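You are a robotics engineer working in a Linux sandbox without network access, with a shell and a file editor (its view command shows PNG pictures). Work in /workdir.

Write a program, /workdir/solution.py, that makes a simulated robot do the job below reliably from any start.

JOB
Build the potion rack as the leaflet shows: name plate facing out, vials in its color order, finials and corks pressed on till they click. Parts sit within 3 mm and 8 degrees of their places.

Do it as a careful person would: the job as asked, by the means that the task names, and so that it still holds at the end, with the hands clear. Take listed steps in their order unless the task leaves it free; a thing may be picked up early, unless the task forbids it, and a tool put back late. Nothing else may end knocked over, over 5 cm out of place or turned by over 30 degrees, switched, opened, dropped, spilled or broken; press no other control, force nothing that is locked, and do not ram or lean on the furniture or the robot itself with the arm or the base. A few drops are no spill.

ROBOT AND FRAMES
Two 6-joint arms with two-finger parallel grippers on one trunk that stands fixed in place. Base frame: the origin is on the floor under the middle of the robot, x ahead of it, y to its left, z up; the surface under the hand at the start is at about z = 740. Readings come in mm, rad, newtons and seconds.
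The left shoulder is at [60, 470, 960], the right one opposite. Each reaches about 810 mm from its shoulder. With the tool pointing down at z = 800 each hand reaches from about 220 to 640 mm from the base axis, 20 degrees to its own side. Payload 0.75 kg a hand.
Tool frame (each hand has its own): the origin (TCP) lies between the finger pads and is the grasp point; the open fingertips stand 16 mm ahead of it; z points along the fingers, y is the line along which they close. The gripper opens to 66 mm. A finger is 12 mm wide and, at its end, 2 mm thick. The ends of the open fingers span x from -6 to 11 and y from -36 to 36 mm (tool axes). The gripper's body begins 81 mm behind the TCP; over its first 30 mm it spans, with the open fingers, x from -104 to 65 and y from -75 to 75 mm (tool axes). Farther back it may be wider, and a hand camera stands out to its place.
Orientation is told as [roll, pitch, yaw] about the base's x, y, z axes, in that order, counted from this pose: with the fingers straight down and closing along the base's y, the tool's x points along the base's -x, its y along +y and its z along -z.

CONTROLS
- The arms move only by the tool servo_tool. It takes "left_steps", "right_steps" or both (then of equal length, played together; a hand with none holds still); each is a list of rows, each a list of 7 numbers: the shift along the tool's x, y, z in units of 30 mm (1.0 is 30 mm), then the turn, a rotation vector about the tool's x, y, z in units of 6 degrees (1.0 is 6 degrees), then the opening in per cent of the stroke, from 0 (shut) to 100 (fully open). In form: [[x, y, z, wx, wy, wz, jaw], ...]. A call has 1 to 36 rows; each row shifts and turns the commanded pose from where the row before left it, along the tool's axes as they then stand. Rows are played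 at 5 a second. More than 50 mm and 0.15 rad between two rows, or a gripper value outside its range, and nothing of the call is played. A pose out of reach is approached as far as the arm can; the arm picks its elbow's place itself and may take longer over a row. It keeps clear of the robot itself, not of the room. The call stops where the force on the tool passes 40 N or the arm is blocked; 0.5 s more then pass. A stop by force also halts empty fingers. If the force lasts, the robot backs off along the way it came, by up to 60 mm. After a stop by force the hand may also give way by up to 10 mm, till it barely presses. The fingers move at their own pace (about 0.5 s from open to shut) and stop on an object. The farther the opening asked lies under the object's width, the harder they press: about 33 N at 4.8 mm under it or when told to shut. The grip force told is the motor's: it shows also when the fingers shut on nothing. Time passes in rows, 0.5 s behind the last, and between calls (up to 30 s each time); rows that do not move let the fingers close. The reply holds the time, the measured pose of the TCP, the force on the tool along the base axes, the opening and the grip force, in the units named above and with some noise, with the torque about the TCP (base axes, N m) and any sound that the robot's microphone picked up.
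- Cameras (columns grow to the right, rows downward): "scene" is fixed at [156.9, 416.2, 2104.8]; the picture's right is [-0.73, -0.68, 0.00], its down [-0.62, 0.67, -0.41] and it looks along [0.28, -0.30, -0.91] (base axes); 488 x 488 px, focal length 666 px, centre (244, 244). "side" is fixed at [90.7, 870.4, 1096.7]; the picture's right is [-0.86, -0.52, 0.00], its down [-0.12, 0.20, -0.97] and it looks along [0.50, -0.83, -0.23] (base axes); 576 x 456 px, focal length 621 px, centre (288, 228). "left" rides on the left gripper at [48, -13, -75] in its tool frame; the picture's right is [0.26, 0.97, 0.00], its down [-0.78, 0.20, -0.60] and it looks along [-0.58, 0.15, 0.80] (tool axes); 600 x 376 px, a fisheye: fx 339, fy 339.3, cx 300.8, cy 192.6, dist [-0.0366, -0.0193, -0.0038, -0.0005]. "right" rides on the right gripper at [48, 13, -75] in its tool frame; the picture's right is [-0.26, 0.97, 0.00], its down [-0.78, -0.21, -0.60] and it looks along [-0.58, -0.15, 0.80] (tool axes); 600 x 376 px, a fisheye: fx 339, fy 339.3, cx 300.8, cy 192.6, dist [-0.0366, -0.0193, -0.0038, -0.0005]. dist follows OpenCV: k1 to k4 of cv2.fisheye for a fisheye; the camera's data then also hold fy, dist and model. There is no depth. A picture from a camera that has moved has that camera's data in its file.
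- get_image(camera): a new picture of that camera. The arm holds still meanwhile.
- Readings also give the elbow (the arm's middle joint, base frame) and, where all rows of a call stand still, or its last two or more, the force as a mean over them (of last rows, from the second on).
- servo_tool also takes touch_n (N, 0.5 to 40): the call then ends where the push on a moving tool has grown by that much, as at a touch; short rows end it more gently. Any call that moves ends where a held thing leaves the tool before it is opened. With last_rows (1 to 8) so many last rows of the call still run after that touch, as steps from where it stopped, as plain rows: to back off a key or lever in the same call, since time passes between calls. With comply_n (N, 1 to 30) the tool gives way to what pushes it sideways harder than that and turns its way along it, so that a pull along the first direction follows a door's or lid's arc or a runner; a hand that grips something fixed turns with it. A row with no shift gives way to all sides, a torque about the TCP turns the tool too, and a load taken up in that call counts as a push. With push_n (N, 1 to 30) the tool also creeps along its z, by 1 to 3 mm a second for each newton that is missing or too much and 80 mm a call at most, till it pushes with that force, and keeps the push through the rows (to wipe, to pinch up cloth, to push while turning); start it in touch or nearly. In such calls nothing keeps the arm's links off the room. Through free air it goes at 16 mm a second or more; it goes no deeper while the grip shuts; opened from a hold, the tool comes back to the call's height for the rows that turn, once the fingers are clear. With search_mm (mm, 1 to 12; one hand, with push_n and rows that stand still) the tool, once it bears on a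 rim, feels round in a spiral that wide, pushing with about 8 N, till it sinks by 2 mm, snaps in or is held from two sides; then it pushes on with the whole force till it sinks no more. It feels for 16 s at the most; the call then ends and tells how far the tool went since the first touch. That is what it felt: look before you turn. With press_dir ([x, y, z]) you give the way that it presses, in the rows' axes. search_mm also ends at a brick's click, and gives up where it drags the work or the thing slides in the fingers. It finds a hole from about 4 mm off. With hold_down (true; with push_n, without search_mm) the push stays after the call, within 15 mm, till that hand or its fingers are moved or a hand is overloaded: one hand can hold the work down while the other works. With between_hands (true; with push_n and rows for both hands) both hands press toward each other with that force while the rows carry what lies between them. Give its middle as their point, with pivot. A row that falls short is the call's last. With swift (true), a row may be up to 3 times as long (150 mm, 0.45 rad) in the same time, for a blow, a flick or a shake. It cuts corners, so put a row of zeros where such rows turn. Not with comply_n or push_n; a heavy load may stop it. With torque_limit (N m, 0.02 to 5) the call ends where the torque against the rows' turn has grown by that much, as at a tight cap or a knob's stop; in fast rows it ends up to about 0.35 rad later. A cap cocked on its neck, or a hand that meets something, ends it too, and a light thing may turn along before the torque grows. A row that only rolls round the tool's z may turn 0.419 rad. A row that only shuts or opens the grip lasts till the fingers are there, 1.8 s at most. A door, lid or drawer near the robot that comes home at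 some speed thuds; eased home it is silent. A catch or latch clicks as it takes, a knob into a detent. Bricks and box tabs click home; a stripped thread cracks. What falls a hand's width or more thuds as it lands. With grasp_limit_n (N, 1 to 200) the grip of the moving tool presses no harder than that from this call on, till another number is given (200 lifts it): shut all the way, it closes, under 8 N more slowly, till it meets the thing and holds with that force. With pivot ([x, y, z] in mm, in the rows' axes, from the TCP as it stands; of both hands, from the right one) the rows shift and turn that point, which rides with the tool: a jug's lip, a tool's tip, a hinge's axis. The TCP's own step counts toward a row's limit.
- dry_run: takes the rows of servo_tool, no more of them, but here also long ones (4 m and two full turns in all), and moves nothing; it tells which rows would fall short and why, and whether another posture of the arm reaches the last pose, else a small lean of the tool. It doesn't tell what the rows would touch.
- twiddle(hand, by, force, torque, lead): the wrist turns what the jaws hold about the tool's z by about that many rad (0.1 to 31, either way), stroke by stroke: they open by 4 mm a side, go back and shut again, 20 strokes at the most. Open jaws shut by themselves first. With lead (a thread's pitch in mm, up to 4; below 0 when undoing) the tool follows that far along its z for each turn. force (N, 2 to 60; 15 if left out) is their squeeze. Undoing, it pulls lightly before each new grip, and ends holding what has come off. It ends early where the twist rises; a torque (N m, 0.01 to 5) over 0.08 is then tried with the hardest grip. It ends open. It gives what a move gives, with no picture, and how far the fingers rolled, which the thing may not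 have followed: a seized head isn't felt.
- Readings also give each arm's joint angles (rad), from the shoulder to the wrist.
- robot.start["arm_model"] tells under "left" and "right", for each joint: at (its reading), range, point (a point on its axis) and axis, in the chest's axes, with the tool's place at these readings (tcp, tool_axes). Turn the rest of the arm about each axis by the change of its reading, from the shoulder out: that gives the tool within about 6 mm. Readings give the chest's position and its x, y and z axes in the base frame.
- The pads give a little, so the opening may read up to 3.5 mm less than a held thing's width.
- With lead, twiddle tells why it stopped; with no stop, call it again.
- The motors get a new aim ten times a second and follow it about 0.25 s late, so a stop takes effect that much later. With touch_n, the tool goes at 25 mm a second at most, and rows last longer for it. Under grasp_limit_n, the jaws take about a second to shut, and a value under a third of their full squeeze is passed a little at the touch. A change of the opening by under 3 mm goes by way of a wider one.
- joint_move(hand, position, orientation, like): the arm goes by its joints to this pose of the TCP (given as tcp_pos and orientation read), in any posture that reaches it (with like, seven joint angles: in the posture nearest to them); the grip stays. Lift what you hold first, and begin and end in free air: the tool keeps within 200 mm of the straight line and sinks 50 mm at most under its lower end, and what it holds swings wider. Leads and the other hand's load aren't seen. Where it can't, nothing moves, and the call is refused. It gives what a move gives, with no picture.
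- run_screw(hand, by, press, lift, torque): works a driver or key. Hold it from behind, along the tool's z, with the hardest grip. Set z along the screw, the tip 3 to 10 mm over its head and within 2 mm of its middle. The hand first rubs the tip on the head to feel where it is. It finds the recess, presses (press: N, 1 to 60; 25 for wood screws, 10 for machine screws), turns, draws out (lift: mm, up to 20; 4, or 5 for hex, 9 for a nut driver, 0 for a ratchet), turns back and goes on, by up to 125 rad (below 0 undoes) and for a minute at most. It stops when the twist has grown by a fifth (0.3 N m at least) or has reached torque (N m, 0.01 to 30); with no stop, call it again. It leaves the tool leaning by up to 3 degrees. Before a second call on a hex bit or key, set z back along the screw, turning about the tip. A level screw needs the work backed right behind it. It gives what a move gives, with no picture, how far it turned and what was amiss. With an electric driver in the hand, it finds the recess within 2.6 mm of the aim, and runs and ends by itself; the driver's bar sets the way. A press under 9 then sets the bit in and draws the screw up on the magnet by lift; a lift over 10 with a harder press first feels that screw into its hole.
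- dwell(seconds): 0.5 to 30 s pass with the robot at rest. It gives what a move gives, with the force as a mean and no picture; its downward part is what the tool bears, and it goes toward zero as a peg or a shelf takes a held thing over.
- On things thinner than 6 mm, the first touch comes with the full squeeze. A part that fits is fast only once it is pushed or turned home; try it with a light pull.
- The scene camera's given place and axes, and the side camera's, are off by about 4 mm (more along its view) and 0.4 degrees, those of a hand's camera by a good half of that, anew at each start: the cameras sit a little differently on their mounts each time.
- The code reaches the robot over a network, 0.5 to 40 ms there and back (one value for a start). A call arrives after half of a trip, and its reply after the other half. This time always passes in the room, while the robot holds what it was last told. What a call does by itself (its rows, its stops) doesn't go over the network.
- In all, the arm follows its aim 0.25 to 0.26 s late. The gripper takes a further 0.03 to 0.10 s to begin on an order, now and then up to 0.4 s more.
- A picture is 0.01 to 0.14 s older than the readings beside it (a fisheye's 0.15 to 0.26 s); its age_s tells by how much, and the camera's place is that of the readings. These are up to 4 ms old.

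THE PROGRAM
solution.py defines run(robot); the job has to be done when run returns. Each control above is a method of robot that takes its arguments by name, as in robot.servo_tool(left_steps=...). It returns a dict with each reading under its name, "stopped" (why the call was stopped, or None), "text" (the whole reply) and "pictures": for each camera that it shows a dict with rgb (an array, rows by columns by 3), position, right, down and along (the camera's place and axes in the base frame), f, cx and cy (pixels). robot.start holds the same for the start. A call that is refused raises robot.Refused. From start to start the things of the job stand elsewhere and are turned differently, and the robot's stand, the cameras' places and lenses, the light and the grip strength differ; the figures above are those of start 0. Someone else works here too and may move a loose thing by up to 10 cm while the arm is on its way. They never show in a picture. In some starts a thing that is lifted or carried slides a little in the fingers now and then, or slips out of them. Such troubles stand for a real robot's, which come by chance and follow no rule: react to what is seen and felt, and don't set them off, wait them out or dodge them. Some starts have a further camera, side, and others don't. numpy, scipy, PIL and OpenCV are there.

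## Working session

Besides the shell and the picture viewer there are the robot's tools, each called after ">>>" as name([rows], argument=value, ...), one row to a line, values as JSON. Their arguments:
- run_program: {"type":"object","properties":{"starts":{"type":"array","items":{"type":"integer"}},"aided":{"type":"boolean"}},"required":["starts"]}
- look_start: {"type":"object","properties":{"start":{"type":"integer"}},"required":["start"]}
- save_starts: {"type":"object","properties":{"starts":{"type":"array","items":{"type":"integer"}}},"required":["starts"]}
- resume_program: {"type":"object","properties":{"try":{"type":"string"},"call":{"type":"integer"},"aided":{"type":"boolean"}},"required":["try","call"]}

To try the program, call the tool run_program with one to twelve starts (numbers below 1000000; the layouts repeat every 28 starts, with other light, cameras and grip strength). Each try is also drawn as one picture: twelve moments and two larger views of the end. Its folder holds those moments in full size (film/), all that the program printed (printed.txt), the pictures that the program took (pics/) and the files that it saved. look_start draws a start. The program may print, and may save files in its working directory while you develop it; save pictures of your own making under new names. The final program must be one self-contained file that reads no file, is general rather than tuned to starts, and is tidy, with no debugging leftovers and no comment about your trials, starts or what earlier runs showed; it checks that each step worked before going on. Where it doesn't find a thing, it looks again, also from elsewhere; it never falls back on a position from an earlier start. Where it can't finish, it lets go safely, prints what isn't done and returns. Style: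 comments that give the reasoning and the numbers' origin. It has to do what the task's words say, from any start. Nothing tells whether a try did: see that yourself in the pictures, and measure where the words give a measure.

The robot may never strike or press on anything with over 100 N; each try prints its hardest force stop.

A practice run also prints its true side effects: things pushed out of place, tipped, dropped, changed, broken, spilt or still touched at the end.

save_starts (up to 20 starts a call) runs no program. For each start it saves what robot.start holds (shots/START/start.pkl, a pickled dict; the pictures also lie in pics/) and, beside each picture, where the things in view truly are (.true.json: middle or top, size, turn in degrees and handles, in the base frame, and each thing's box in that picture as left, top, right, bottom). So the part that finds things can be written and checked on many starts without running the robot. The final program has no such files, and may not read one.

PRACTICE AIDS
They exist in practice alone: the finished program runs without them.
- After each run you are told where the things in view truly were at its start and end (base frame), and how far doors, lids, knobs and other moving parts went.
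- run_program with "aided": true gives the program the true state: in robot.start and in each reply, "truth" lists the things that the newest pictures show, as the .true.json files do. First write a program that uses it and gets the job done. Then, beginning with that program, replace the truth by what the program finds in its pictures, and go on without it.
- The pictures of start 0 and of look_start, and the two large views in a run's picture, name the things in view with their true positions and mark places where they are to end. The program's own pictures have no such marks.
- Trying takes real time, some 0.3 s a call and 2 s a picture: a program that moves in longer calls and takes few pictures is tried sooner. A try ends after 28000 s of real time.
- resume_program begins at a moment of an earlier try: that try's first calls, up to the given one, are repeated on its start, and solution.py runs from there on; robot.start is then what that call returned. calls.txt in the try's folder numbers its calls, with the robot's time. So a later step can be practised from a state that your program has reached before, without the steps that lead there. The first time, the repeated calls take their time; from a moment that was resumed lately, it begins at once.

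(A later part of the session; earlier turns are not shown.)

View /workdir/tmp/a.png

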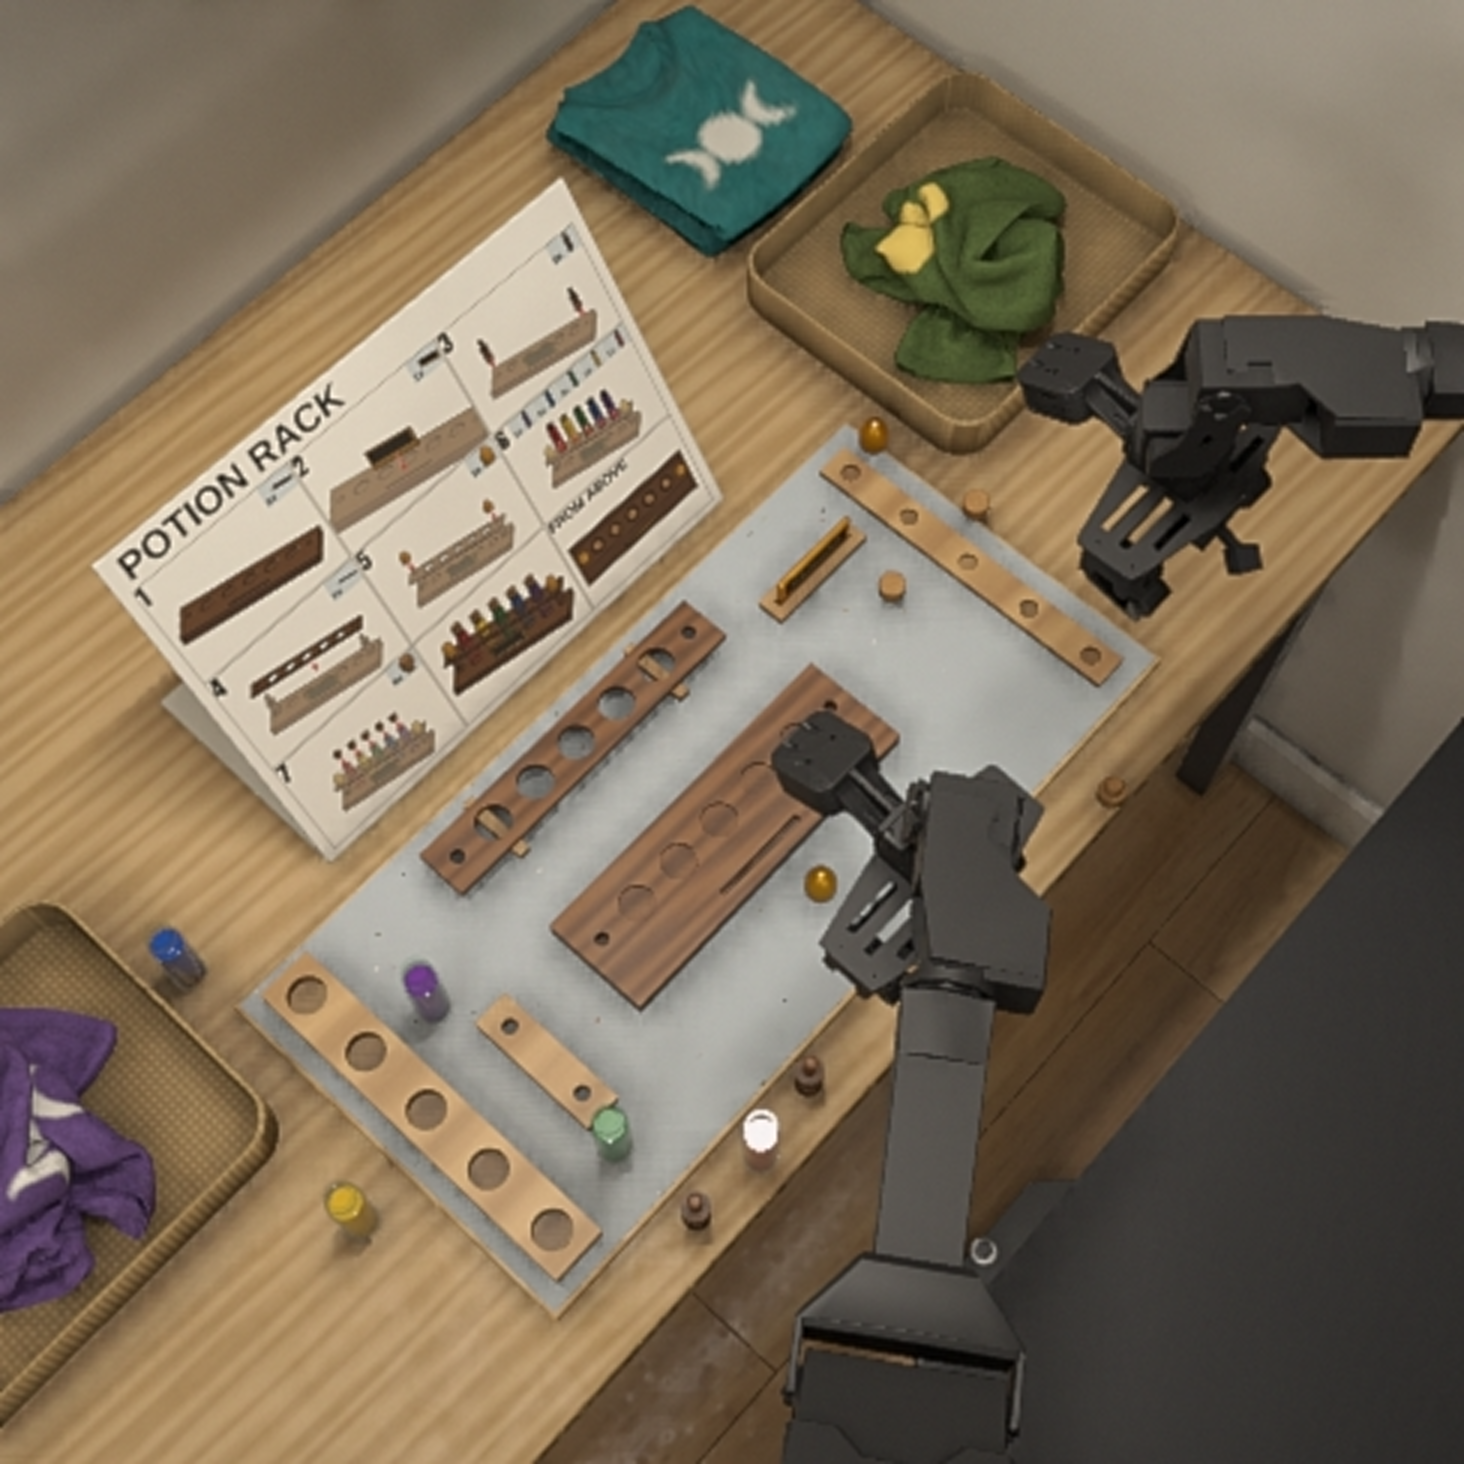

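View /workdir/tmp/b.png

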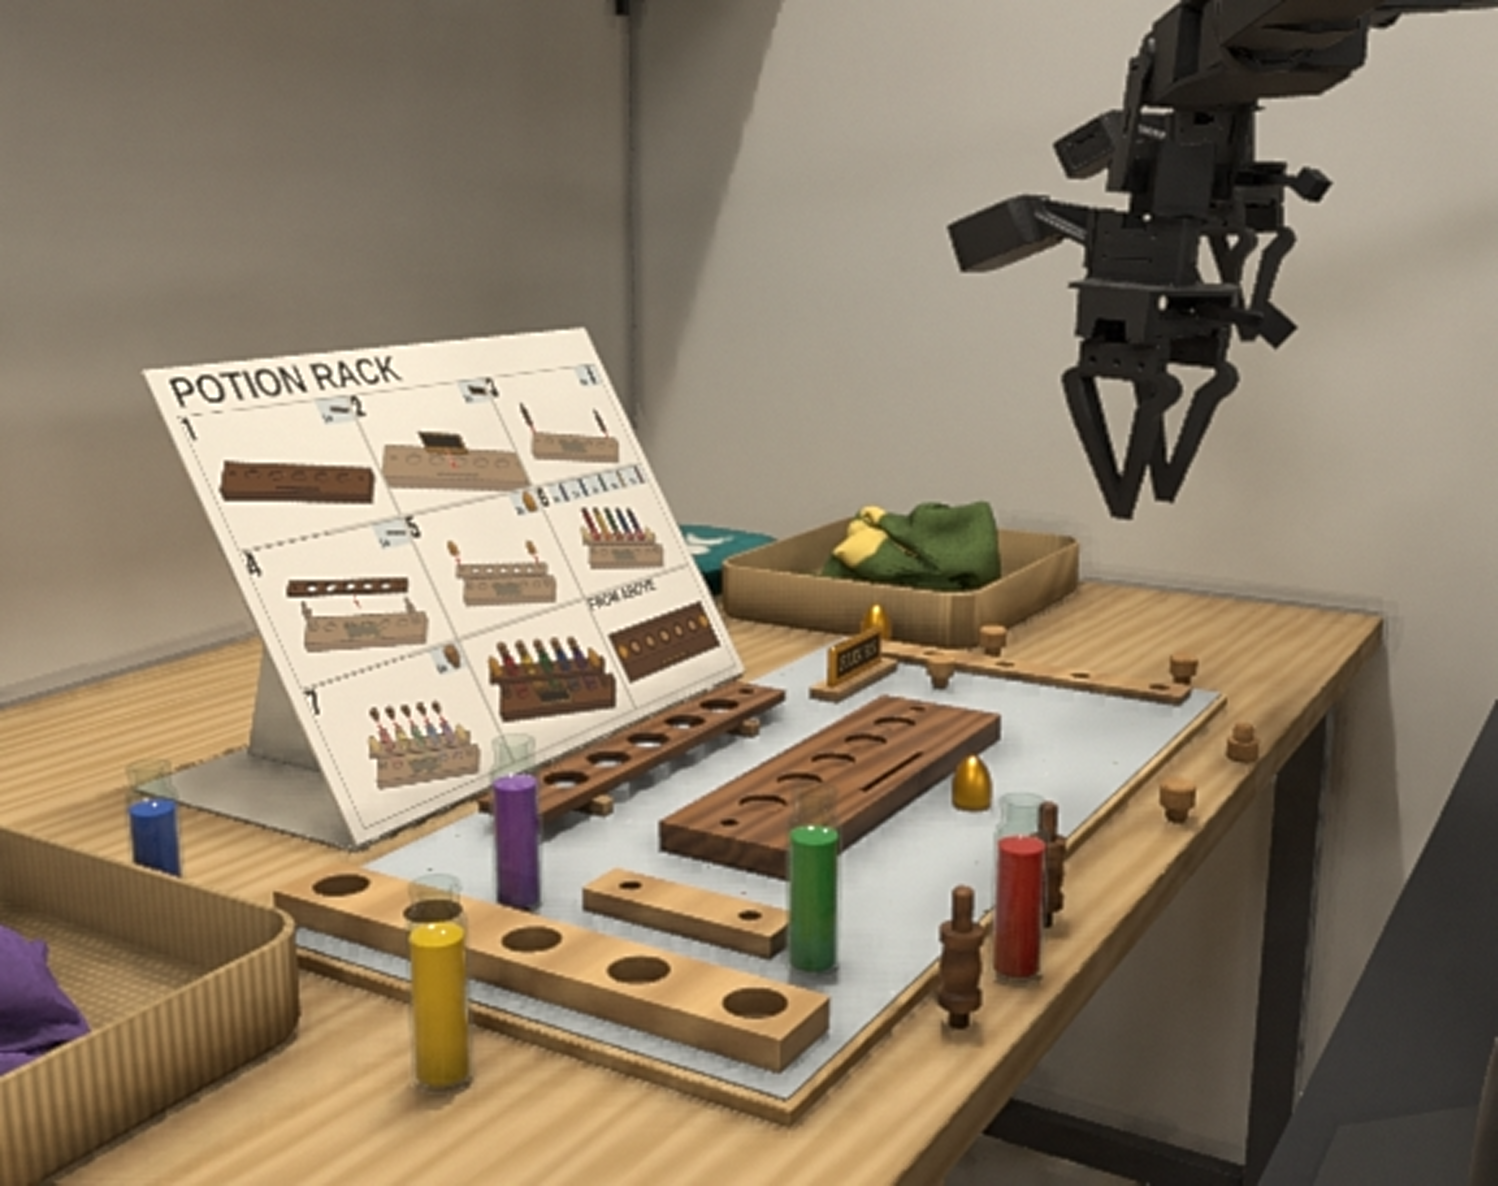

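View /workdir/tmp/c.png

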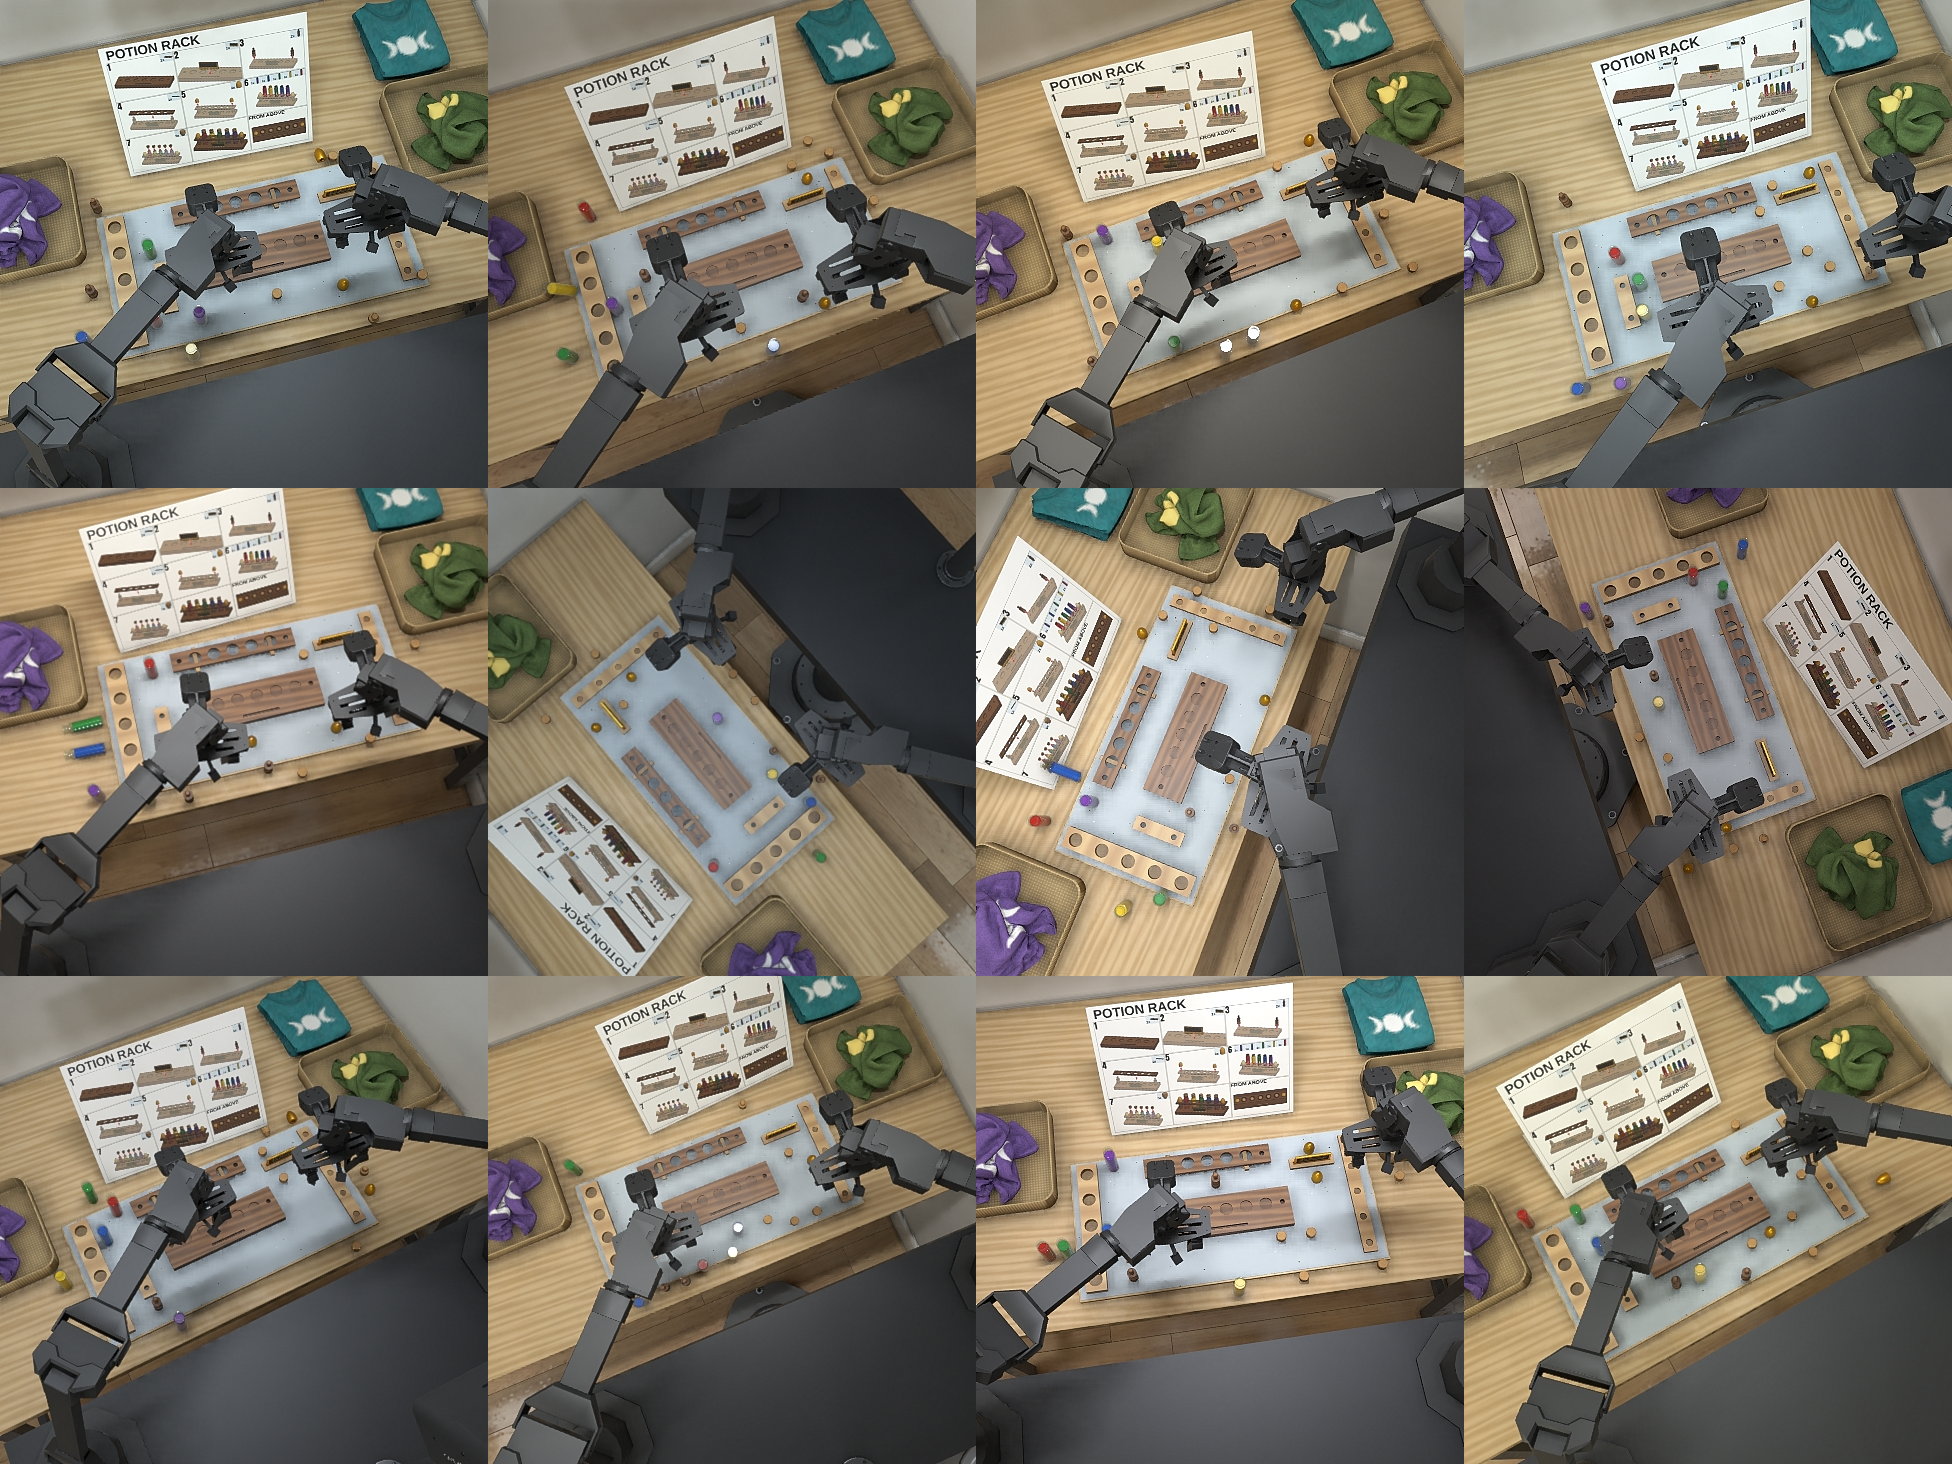

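```bash
cd /workdir; cat > tmp/truth.py <<'E'
import json,glob,pickle,numpy as np
def truth(s):
    out=[]
    for f in sorted(glob.glob(f'/workdir/shots/{s}/pics/*.true.json')):
        for t in json.load(open(f))['things']:
            if not any(o['name']==t['name'] and o['centre']==t['centre'] for o in out): out.append(t)
    return sorted(out,key=lambda t:t['name'])
if __name__=='__main__':
    for s in range(28):
        T=truth(s)
        st=pickle.load(open(f'/workdir/shots/{s}/start.pkl','rb'))
        print(s,len(T),list(st['pictures']),'L',st['left_tcp_pos'],'R',st['right_tcp_pos'])
        print('   ','; '.join(f"{t['name'].split()[0 if 'vial' in t['name'] or 'cork' in t['name'] else 1]} {int(t['centre'][0])},{int(t['centre'][1])},{int(t['centre'][2])}"+(f" y{int(t['yaw'])}" if t['tilt'] not in (0,180) or t['name'] in('name plate','rack rail') else '')+(f" T{t['tilt']}" if t['tilt'] else '') for t in T))
E
python3 tmp/truth.py
```

```text
0 16 ['scene', 'right', 'left', 'side'] L [344.3, 73.3, 963.5] R [368.0, -196.1, 1026.4]
    finial 663,-292,766; finial 445,20,766; blue 738,368,784; cork 336,-182,752 T180; cork 561,-294,763; cork 419,-330,752; cork 341,-47,752; cork 562,-195,763; green 425,255,795; plate 620,-170,771 y-90; purple 587,270,795; rail 650,60,765 y-90; red 349,191,784; post 352,252,773; post 357,133,773; yellow 519,406,784
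1 16 ['scene', 'right', 'left', 'side'] L [321.7, 145.8, 1005.7] R [333.0, -116.2, 999.6]
    finial 317,-114,766; finial 626,-153,752 y95 T90; blue 326,424,784; cork 296,-278,763; cork 329,26,763; cork 611,-179,752; cork 236,-157,752 T180; cork 464,-344,752; green 479,261,795; plate 520,-170,771 y-90; purple 316,190,795; rail 550,60,765 y-90; red 332,278,795; post 425,396,773; post 611,355,773; yellow 252,221,784
2 16 ['scene', 'right', 'left', 'side'] L [336.0, 107.2, 1032.7] R [316.5, -157.1, 1023.4]
    finial 340,-167,766; finial 613,-243,766; blue 291,-30,784; cork 350,14,763; cork 702,-283,752; cork 657,-224,752; cork 514,-361,752; cork 658,-317,752; green 415,352,784; plate 570,-220,771 y-90; purple 475,237,795; rail 600,10,765 y-90; red 696,237,784; post 365,-126,784; post 517,162,784; yellow 547,332,792 y53 T24
3 16 ['scene', 'right', 'left', 'side'] L [321.2, 145.7, 1032.8] R [384.8, -159.4, 985.1]
    finial 282,-52,766; finial 625,-233,755; blue 252,58,784; cork 584,-136,763; cork 575,-293,763; cork 269,-315,752; cork 280,-154,763; cork 400,-311,752; green 292,210,795; plate 520,-170,771 y-90; purple 563,269,795; rail 550,60,765 y-90; red 248,118,784; post 321,375,773; post 604,344,773; yellow 500,172,795
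4 16 ['scene', 'right', 'left', 'side'] L [335.6, 108.1, 1021.8] R [360.3, -209.5, 1002.6]
    finial 607,-212,766; finial 338,-118,766; blue 311,370,784; cork 387,-62,763; cork 440,-144,763; cork 552,-77,763; cork 395,-177,763; cork 600,-122,763; green 476,206,795; plate 570,-170,771 y-90; purple 297,291,784; rail 600,60,765 y-90; red 541,237,795; post 361,-24,784; post 699,314,773; yellow 415,215,795
5 16 ['scene', 'right', 'left', 'side'] L [342.2, 83.4, 1006.8] R [355.0, -219.2, 990.6]
    finial 433,-29,766; finial 420,-214,766; blue 498,321,753 y-2 T90; cork 487,-430,752; cork 342,-117,752; cork 378,-276,763; cork 569,-443,752; cork 600,-190,763; green 559,315,753 y2 T90; plate 620,-270,771 y-90; purple 395,309,784; rail 650,-40,765 y-90; red 638,145,795; post 367,-49,773; post 345,127,773; yellow 361,207,784
6 16 ['scene', 'right', 'left', 'side'] L [336.0, 106.4, 1037.6] R [362.4, -206.8, 1047.6]
    finial 527,-315,766; finial 670,-276,766; blue 401,188,795; cork 338,-77,752; cork 336,-161,752; cork 749,-371,752; cork 557,-416,752; cork 584,-274,763; green 466,298,784; plate 620,-270,771 y-90; purple 436,-99,795; rail 650,-40,765 y-90; red 665,153,795; post 385,44,784; post 344,167,773; yellow 425,82,795
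7 16 ['scene', 'right', 'left', 'side'] L [272.6, 95.6, 1064.2] R [350.3, -227.2, 997.6]
    finial 339,-105,766; finial 659,-155,755; blue 690,202,777 y-65 T50; cork 349,88,763; cork 403,-313,752; cork 626,-206,763; cork 507,-220,763; cork 575,-290,763; green 392,362,795; plate 570,-170,771 y-90; purple 605,240,795; rail 600,60,765 y-90; red 687,315,784; post 401,185,784; post 303,182,773; yellow 455,411,784
8 16 ['scene', 'right', 'left', 'side'] L [287.7, 14.8, 1037.0] R [373.0, -281.3, 1080.4]
    finial 317,-388,755; finial 429,-332,766; blue 688,260,784; cork 500,-385,752 T180; cork 327,-336,763; cork 428,-381,752; cork 313,-72,752; cork 359,-139,763; green 609,180,795; plate 570,-220,771 y-90; purple 299,243,784; rail 600,10,765 y-90; red 556,233,795; post 337,202,784; post 393,46,784; yellow 382,-20,795
9 16 ['scene', 'right', 'left', 'side'] L [331.5, 121.5, 1014.2] R [319.0, -151.8, 1035.3]
    finial 621,-250,752 y-95 T90; finial 357,-319,755; blue 508,280,795; cork 407,-334,752 T180; cork 245,-213,752; cork 608,-175,750 y-156 T67; cork 468,-147,763; cork 554,-136,763; green 629,272,784; plate 520,-170,771 y-90; purple 258,211,784; rail 550,60,765 y-90; red 565,234,795; post 307,393,773; post 315,239,784; yellow 456,399,784
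10 16 ['scene', 'right', 'left', 'side'] L [377.3, 178.1, 988.7] R [372.5, -186.1, 1015.7]
    finial 474,-214,766; finial 448,-328,755; blue 308,301,784; cork 512,-166,763; cork 350,-170,763; cork 348,-110,763; cork 376,-51,763; cork 682,-112,752 T180; green 676,342,784; plate 570,-170,771 y-90; purple 380,27,795; rail 600,60,765 y-90; red 331,134,795; post 313,188,773; post 319,239,773; yellow 330,60,795
11 16 ['scene', 'right', 'left', 'side'] L [347.1, 59.5, 963.5] R [433.8, -327.7, 1034.7]
    finial 601,-270,766; finial 529,-274,766; blue 452,186,795; cork 402,-171,763; cork 312,-204,752; cork 314,-372,752; cork 401,-235,763; cork 507,-455,752; green 434,279,784; plate 570,-270,771 y-90; purple 619,167,795; rail 600,-40,765 y-90; red 435,319,784; post 359,147,784; post 543,-51,784; yellow 303,-66,784
12 16 ['scene', 'right', 'left', 'side'] L [380.5, 169.6, 964.3] R [388.1, -150.4, 964.2]
    finial 347,-86,766; finial 333,-366,752 y-2 T90; blue 487,245,795; cork 606,-151,752; cork 425,-212,763; cork 266,-142,752 y113 T4; cork 342,-38,763; cork 353,-143,763; green 572,253,795; plate 520,-170,771 y-90; purple 301,387,784; rail 550,60,765 y-90; red 622,354,784; post 288,9,784; post 343,142,784; yellow 334,91,795
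13 16 ['scene', 'right', 'left', 'side'] L [336.1, 107.1, 1029.9] R [345.6, -234.2, 1048.2]
    finial 347,-136,766; finial 349,-245,766; blue 535,199,795; cork 322,-386,752; cork 371,-371,752; cork 422,-374,752; cork 341,-178,763; cork 543,-93,763; green 356,45,795; plate 570,-220,771 y-90; purple 331,238,795; rail 600,10,765 y-90; red 314,339,784; post 291,186,773; post 466,232,784; yellow 364,1,795
14 16 ['scene', 'right', 'left', 'side'] L [349.9, 35.0, 990.7] R [395.5, -352.1, 1072.1]
    finial 492,-342,766; finial 657,-337,755; blue 544,58,795; cork 444,-198,763; cork 315,-118,752 y-104 T3; cork 296,-204,752; cork 519,-385,752; cork 306,-296,752; green 366,82,795; plate 570,-220,771 y-90; purple 373,201,795; rail 600,10,765 y-90; red 471,347,784; post 539,110,784; post 304,-9,773; yellow 603,221,795
15 16 ['scene', 'right', 'left', 'side'] L [343.2, 77.6, 963.6] R [367.8, -196.4, 1000.0]
    finial 431,-232,766; finial 370,-49,766; blue 515,340,784; cork 300,-294,752; cork 383,-108,763; cork 534,-263,763; cork 685,-292,752 T180; cork 382,-174,763; green 542,134,795; plate 570,-220,771 y-90; purple 474,155,795; rail 600,10,765 y-90; red 396,55,795; post 376,203,784; post 289,150,773; yellow 400,351,784
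16 16 ['scene', 'right', 'left', 'side'] L [283.9, 50.9, 1051.5] R [333.7, -300.3, 1042.3]
    finial 388,-401,755; finial 348,-78,766; blue 297,241,784; cork 360,-187,763; cork 395,-73,763; cork 553,-117,763; cork 687,-317,752; cork 626,-218,763; green 355,140,795; plate 570,-220,771 y-90; purple 517,220,795; rail 600,10,765 y-90; red 689,104,757 y98 T85; post 691,261,750 y-93 T90; post 384,-16,784; yellow 357,217,795
17 16 ['scene', 'right', 'left', 'side'] L [340.0, 92.6, 1031.9] R [422.1, -342.9, 994.4]
    finial 352,-126,755; finial 347,-422,755; blue 357,34,784; cork 348,-73,752; cork 387,-293,763; cork 431,-209,763; cork 420,-138,763; cork 530,-414,752; green 573,155,795; plate 620,-270,771 y-90; purple 410,160,795; rail 650,-40,765 y-90; red 720,248,784; post 626,158,784; post 451,281,773; yellow 686,168,795
18 16 ['scene', 'right', 'left', 'side'] L [332.2, 119.5, 1022.3] R [320.7, -147.0, 1042.8]
    finial 312,-235,755; finial 332,35,766; blue 356,334,784; cork 429,-332,763; cork 481,-182,763; cork 531,-226,763; cork 392,-373,752; cork 369,-164,763; green 442,349,784; plate 570,-220,771 y-90; purple 386,33,795; rail 600,10,765 y-90; red 335,196,795; post 368,-53,784; post 382,131,784; yellow 592,332,792 y-66 T21
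19 16 ['scene', 'right', 'left', 'side'] L [361.7, 208.6, 1048.1] R [278.9, -70.5, 1063.2]
    finial 576,-130,766; finial 282,-60,766; blue 409,216,795; cork 332,-309,750 y-66 T64; cork 410,-156,763; cork 614,-241,752; cork 339,-180,763; cork 621,70,750 y89 T90; green 526,265,795; plate 520,-170,771 y-90; purple 556,382,792 y12 T21; rail 550,60,765 y-90; red 317,251,795; post 292,379,773; post 348,412,750 y-2 T90; yellow 325,-17,795
20 16 ['scene', 'right', 'left', 'side'] L [339.2, 96.7, 1021.7] R [371.1, -190.8, 1016.3]
    finial 289,-67,755; finial 338,-171,766; blue 526,411,753 y-173 T90; cork 349,-112,763; cork 620,-287,763; cork 657,-105,752; cork 469,-343,752; cork 695,-222,752; green 531,254,795; plate 570,-170,771 y-90; purple 473,413,784; rail 600,60,765 y-90; red 364,245,795; post 688,145,753 y-99 T82; post 304,117,773; yellow 374,397,784
21 16 ['scene', 'right', 'left', 'side'] L [321.1, 722.5, 1060.0] R [320.1, -148.7, 1036.9]
    finial 344,-310,755; finial 294,-12,755; blue 537,267,795; cork 474,-137,763; cork 401,53,763; cork 359,-54,763; cork 331,-240,763; cork 671,-114,750 y-86 T90; green 605,325,798; plate 570,-170,771 y-90; purple 358,271,795; rail 600,60,765 y-90; red 590,268,795; post 488,327,787; post 663,252,773; yellow 360,77,795
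22 16 ['scene', 'right', 'left', 'side'] L [282.3, 59.9, 1042.7] R [363.1, -205.2, 1052.5]
    finial 299,-295,755; finial 621,-264,766; blue 366,162,795; cork 430,-187,763; cork 388,-386,752; cork 364,-344,763; cork 390,-119,763; cork 543,-108,763; green 558,221,795; plate 570,-220,771 y-90; purple 297,211,784; rail 600,10,765 y-90; red 489,359,784; post 300,71,773; post 681,235,773; yellow 367,229,795
23 16 ['scene', 'right', 'left', 'side'] L [335.0, 109.8, 991.3] R [412.4, -286.2, 1042.2]
    finial 409,-258,766; finial 380,-70,766; blue 427,167,795; cork 329,-232,763; cork 531,-340,763; cork 304,-343,752; cork 612,-211,763; cork 608,-269,763; green 616,220,795; plate 570,-220,771 y-90; purple 411,349,784; rail 600,10,765 y-90; red 332,344,784; post 311,169,773; post 563,205,784; yellow 301,98,784
24 16 ['scene', 'right', 'left', 'side'] L [334.7, 112.1, 1042.5] R [309.6, -170.1, 1074.2]
    finial 293,73,755; finial 517,-344,766; blue 395,-42,795; cork 635,-168,763; cork 315,-165,752 y-15 T4; cork 676,-303,752; cork 314,-361,752; cork 446,-203,763; green 684,230,784; plate 570,-220,771 y-90; purple 306,346,784; rail 600,10,765 y-90; red 383,53,795; post 316,249,773; post 619,228,784; yellow 365,310,795
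25 16 ['scene', 'right', 'left', 'side'] L [331.7, 121.5, 1048.7] R [406.5, -279.9, 1001.7]
    finial 368,-135,766; finial 335,-76,766; blue 383,-29,795; cork 681,-339,752; cork 401,-393,752; cork 545,-149,763; cork 657,-190,752; cork 626,-277,763; green 505,231,795; plate 570,-220,771 y-90; purple 338,45,795; rail 600,10,765 y-90; red 297,257,784; post 328,198,784; post 447,366,773; yellow 288,360,753 y3 T90
26 16 ['scene', 'right', 'left', 'side'] L [385.7, 157.4, 964.5] R [309.2, -170.5, 1050.9]
    finial 367,-93,766; finial 570,-338,766; blue 388,19,795; cork 333,-168,763; cork 428,-264,763; cork 378,-133,763; cork 637,-205,763; cork 542,-200,763; green 528,206,795; plate 570,-220,771 y-90; purple 513,364,753 y-180 T90; rail 600,10,765 y-90; red 399,335,784; post 300,88,773; post 653,285,773; yellow 341,202,795
27 16 ['scene', 'right', 'left', 'side'] L [332.1, 119.1, 1051.9] R [394.9, -276.2, 1061.5]
    finial 460,-256,766; finial 382,-83,766; blue 644,282,795; cork 307,-228,752; cork 548,-142,763; cork 544,-55,763; cork 349,-371,750 y-175 T90; cork 625,-278,763; green 389,341,784; plate 570,-220,771 y-90; purple 326,331,784; rail 600,10,765 y-90; red 363,33,795; post 354,-16,784; post 361,187,784; yellow 291,15,784
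```

```bash
cd /workdir; cat > tmp/geo.py <<'E'
import numpy as np, cv2, pickle
def load(s): return pickle.load(open(f'/workdir/shots/{s}/start.pkl','rb'))
def proj(p,X):
    X=np.asarray(X,float); R=np.array([p['right'],p['down'],p['along']]); c=(X-np.array(p['position']))@R.T
    if p.get('model')=='fisheye':
        r=np.hypot(c[...,0],c[...,1]); th=np.arctan2(r,c[...,2]); k=p['dist']
        td=th*(1+k[0]*th**2+k[1]*th**4+k[2]*th**6+k[3]*th**8); s=td/np.maximum(r,1e-9)
        return np.stack([p['f']*c[...,0]*s+p['cx'],p['fy']*c[...,1]*s+p['cy']],-1)
    return np.stack([p['f']*c[...,0]/c[...,2]+p['cx'],p['f']*c[...,1]/c[...,2]+p['cy']],-1)
def ortho(p,z,x0,x1,y0,y1,res):
    xs=np.arange(x1,x0,-res); ys=np.arange(y1,y0,-res)
    X,Y=np.meshgrid(xs,ys,indexing='ij'); uv=proj(p,np.stack([X,Y,np.full_like(X,z)],-1)).astype(np.float32)
    return cv2.remap(p['rgb'],uv[...,0]-0.5,uv[...,1]-0.5,cv2.INTER_CUBIC)
E
python3 - <<'E'
import sys; sys.path.insert(0,'tmp')
from geo import *; from truth import truth
ims=[]
for s in range(28):
    st=load(s); r=[t for t in truth(s) if t['name']=='rack rail'][0]['centre']
    p=st['pictures']['scene']
    im=ortho(p,800,r[0]+30,r[0]+300,r[1]-230,r[1]+230,1.0)
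    cv2.putText(im,str(s),(5,20),0,0.7,(255,0,0),2); ims.append(im)
    print(s,p['position'],p['f'],p['rgb'].shape,st['pictures']['side']['position'],st['pictures']['side']['f'],st['pictures']['left']['f'],st['pictures']['left']['rgb'].shape, st['chest position'])
M=np.vstack([np.hstack(ims[i*4:i*4+4]) for i in range(7)])
cv2.imwrite('tmp/a.png',M[...,::-1])
E
```

```text
0 [ 156.9  416.2 2104.8] 666.3 (488, 488, 3) [  90.7  870.4 1096.7] 620.8 339.0 (376, 600, 3) [-0.0, -0.1, 960.1]
1 [ -24.2  183.7 2101.9] 670.4 (488, 488, 3) [  52.   829.3 1206.9] 506.0 339.0 (376, 600, 3) [0.0, -0.1, 960.0]
2 [ 194.5   90.3 1811.2] 516.3 (488, 488, 3) [ 673.6  853.3 1073.3] 626.4 339.0 (376, 600, 3) [0.1, -0.1, 960.0]
3 [  40.7  203.7 2124.3] 670.4 (488, 488, 3) [ 203.   863.1 1219. ] 520.5 339.0 (376, 600, 3) [0.0, -0.0, 959.9]
4 [ 261.3  133.2 1757.9] 489.7 (488, 488, 3) [   2.8  756.9 1168.3] 584.9 339.0 (376, 600, 3) [-0.2, -0.2, 960.0]
5 [   8.4   92.7 2129. ] 670.4 (488, 488, 3) [-102.1 1040.1 1350.3] 626.4 339.0 (376, 600, 3) [0.2, 0.0, 960.1]
6 [ 503.6   35.5 2216.1] 609.8 (488, 488, 3) [ 267.3  830.2 1196. ] 524.9 339.0 (376, 600, 3) [-0.1, 0.0, 960.0]
7 [ 329.9  186.5 1819.5] 491.1 (488, 488, 3) [ 222.9  907.4 1153.5] 506.3 339.0 (376, 600, 3) [-0.1, 0.1, 960.0]
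8 [ 391.3 -279.5 2215.3] 636.8 (488, 488, 3) [-352.2  440.9 1123.3] 471.7 339.0 (376, 600, 3) [-0.1, -0.0, 960.0]
9 [-135.9  252.8 2090. ] 642.4 (488, 488, 3) [ 328.6  939.  1068. ] 558.2 339.0 (376, 600, 3) [0.0, -0.2, 960.0]
10 [ 244.5   93.5 1814.3] 437.6 (488, 488, 3) [  62.4  804.2 1184.1] 598.6 339.0 (376, 600, 3) [-0.0, -0.1, 960.1]
11 [ -41.5   25.6 2109.9] 670.4 (488, 488, 3) [ 134.2  761.4 1196.4] 614.7 339.0 (376, 600, 3) [0.2, 0.4, 959.9]
12 [  20.2  244.9 2089.5] 657.6 (488, 488, 3) [ 646.   822.2 1167.1] 566.1 339.0 (376, 600, 3) [-0.1, -0.0, 960.0]
13 [ 263.5 -209.1 1805.4] 429.5 (488, 488, 3) [ 123.1  825.8 1065.4] 579.3 339.0 (376, 600, 3) [-0.0, 0.1, 959.9]
14 [ 105.4 -205.6 1773.7] 503.9 (488, 488, 3) [ 163.8  848.2 1096.6] 626.4 339.0 (376, 600, 3) [-0.1, -0.0, 960.1]
15 [ 260.8  776.7 1475.2] 608.9 (488, 488, 3) [ 148.  1612.6 1449.5] 626.4 339.0 (376, 600, 3) [-0.1, 0.1, 959.9]
16 [  85.3 -104.7 1768.2] 501.3 (488, 488, 3) [ 213.3  784.8 1144. ] 537.1 339.0 (376, 600, 3) [-0.0, 0.1, 960.0]
17 [ 267.9  -55.1 1829.3] 492.7 (488, 488, 3) [ -41.4 1076.6 1230.9] 626.4 339.0 (376, 600, 3) [0.1, -0.2, 960.0]
18 [ 717.1   40.3 1760.2] 507.7 (488, 488, 3) [  19.8 -245.5 2086.6] 626.4 339.0 (376, 600, 3) [-0.1, -0.0, 960.1]
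19 [ 600.8   97.8 2139.4] 670.4 (488, 488, 3) [ 134.5  891.7 1062.6] 626.4 339.0 (376, 600, 3) [0.1, 0.1, 960.1]
20 [  68.9 -149.3 2140.6] 663.0 (488, 488, 3) [  62.5  873.5 1174.9] 561.9 339.0 (376, 600, 3) [0.1, 0.1, 960.1]
21 [  84.9  462.  1899.5] 513.0 (488, 488, 3) [ 100.2 1198.  1081.4] 626.4 339.0 (376, 600, 3) [-0.0, 0.0, 960.0]
22 [ 378.6  721.7 1400.2] 458.2 (488, 488, 3) [  53.5 1145.3 1123.1] 626.4 339.0 (376, 600, 3) [-0.1, 0.0, 959.8]
23 [ 252.   135.2 1770.8] 449.2 (488, 488, 3) [ 384.9  863.6 1067.9] 626.4 339.0 (376, 600, 3) [-0.2, 0.1, 960.0]
24 [  73.6 -245.4 2135.5] 670.4 (488, 488, 3) [  25.8  791.3 1211.4] 555.9 339.0 (376, 600, 3) [0.1, -0.0, 959.8]
25 [ 822.6 -534.6 1570.3] 388.3 (488, 488, 3) [ 250.9  867.7 1205.2] 533.5 339.0 (376, 600, 3) [-0.0, -0.1, 960.0]
26 [ 317.1   76.3 1801.2] 503.6 (488, 488, 3) [ 323.1  890.3 1058.9] 568.6 339.0 (376, 600, 3) [-0.1, 0.1, 959.9]
27 [  89.1   21.5 2095.6] 670.4 (488, 488, 3) [ 243.8  796.2 1165.3] 529.2 339.0 (376, 600, 3) [0.1, 0.0, 959.9]
```

View /workdir/tmp/a.png

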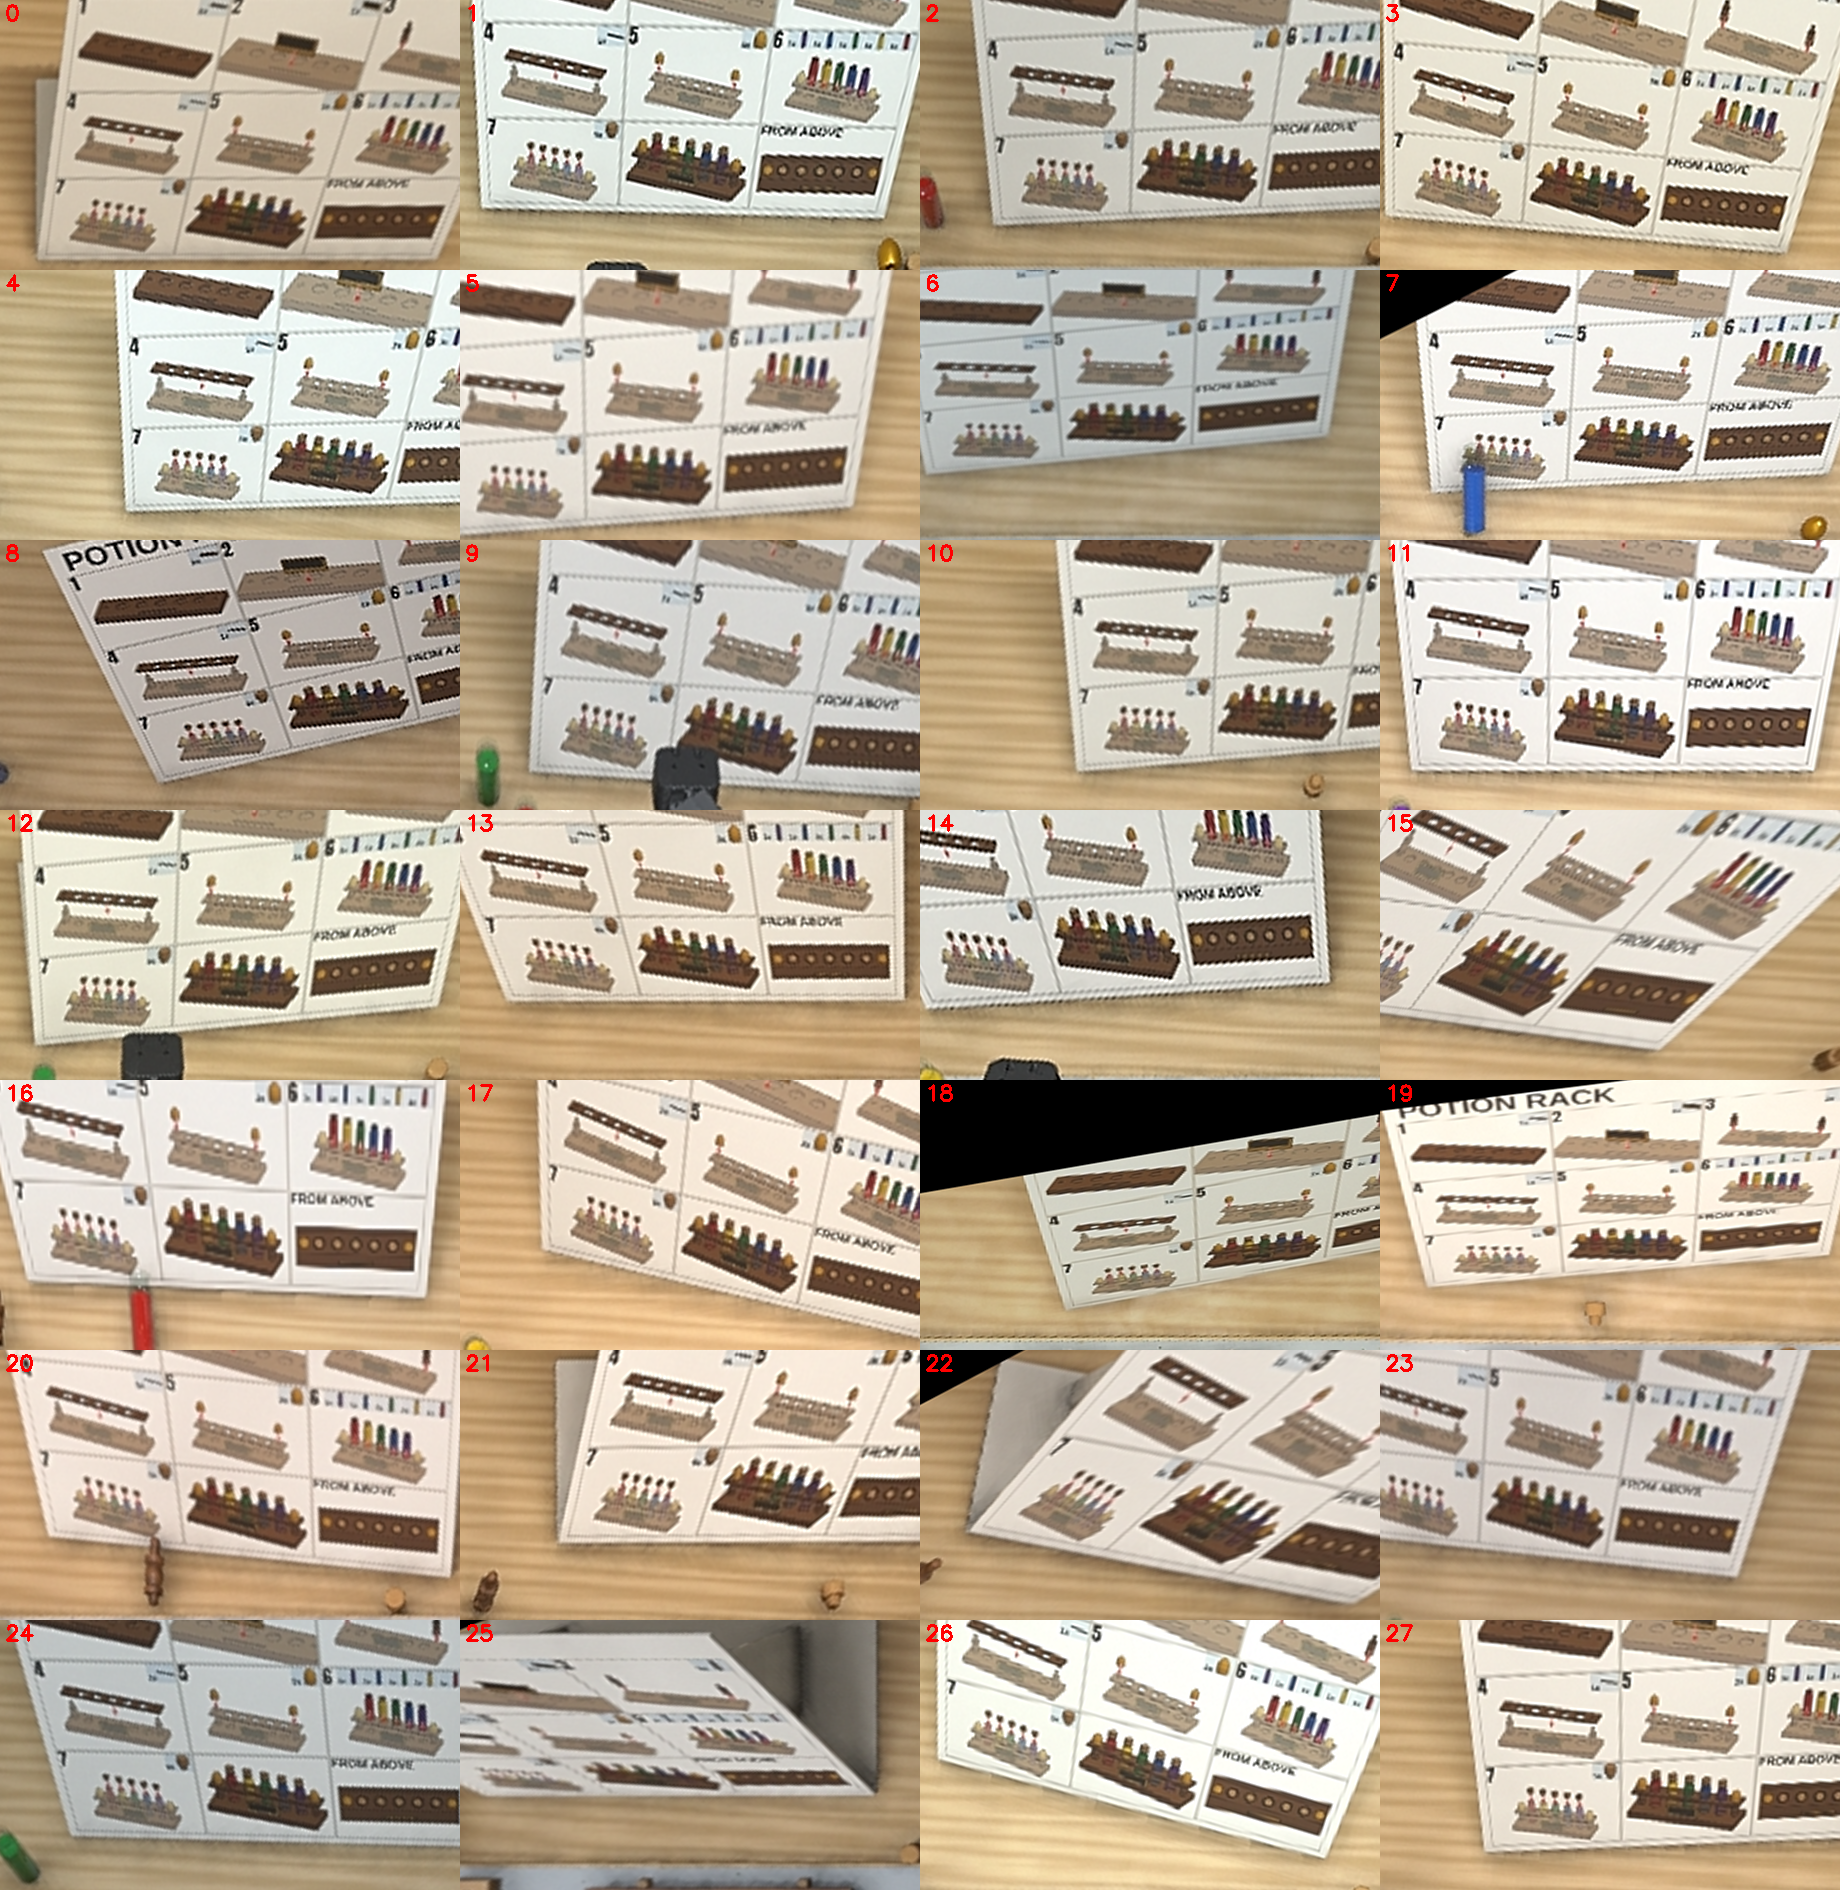

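```bash
cd /workdir; mkdir -p dev; cat > dev/base0.py <<'E'
import time, pickle, os
import numpy as np, cv2
from scipy.spatial.transform import Rotation as Rot
FLIP=np.diag([-1.,1,-1])
def pose(r,h):
    return np.array(r[h+'_tcp_pos'],float), Rot.from_euler('xyz',r[h+'_orientation']).as_matrix()@FLIP
def tool_R(yaw,tilt,roll=0):
    return Rot.from_euler('zyz',[roll,-tilt,yaw],degrees=True).as_matrix()@FLIP
LOG=[]
def rec(tag,r,**k):
    LOG.append(dict(tag=tag,r=r,**k)); return r
def rows_between(p0,R0,p1,R1,jaw,step=30.,ang=0.12):
    rv=Rot.from_matrix(R0.T@R1).as_rotvec()
    n=int(max(1,np.ceil(np.linalg.norm(p1-p0)/step),np.ceil(np.linalg.norm(rv)/ang)))
    rows=[];R=R0
    for i in range(n):
        rows.append([*(R.T@(p1-p0)/n/30),*(rv/n/np.radians(6)),jaw]); R=R@Rot.from_rotvec(rv/n).as_matrix()
    return [[float(v) for v in r] for r in rows]
def save():
    pickle.dump(LOG,open('log.pkl','wb'))
E
cat dev/base0.py > solution.py; cat >> solution.py <<'E'
def run(robot):
    print(os.getcwd(), [a for a in dir(robot) if not a.startswith('_')])
    r=robot.start
    def show(tag,r,h='left'):
        print(tag,r['t'],r[h+'_tcp_pos'],r[h+'_orientation'],r[h+'_ft_force'],r[h+'_width'],r['stopped'],list(r.get('pictures',{})),round(time.time()-t0,2)); rec(tag,r)
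    t0=time.time()
    show('start',r)
    for i in range(3):
        r=robot.servo_tool(left_steps=[[0,0,0,0,0,0,100]]); show('zero',r)
    print(r['text'])
    for i in range(8):
        r=robot.servo_tool(left_steps=[[-1/30,0,0,0,0,0,100]]); show('x+1',r)
    for i in range(8):
        r=robot.servo_tool(left_steps=[[1/30,0,0,0,0,0,100]]); show('x-1',r)
    r=robot.dwell(seconds=1.0); show('dwell',r)
    for i in range(3):
        r=robot.servo_tool(left_steps=[[0,0,10/30,0,0,0,100]]); show('z-10',r)
    for i in range(3):
        r=robot.servo_tool(left_steps=[[0,0,-10/30,0,0,0,100]]); show('z+10',r)
    r=robot.get_image(camera='left'); print(r.keys(), r['text'],time.time()-t0)
    r=robot.get_image(camera='scene'); print(time.time()-t0)
    r=robot.dry_run(left_steps=[[-10,0,0,0,0,0,100]]); print(r,time.time()-t0)
    save()
E
```

```text
(no output)
```

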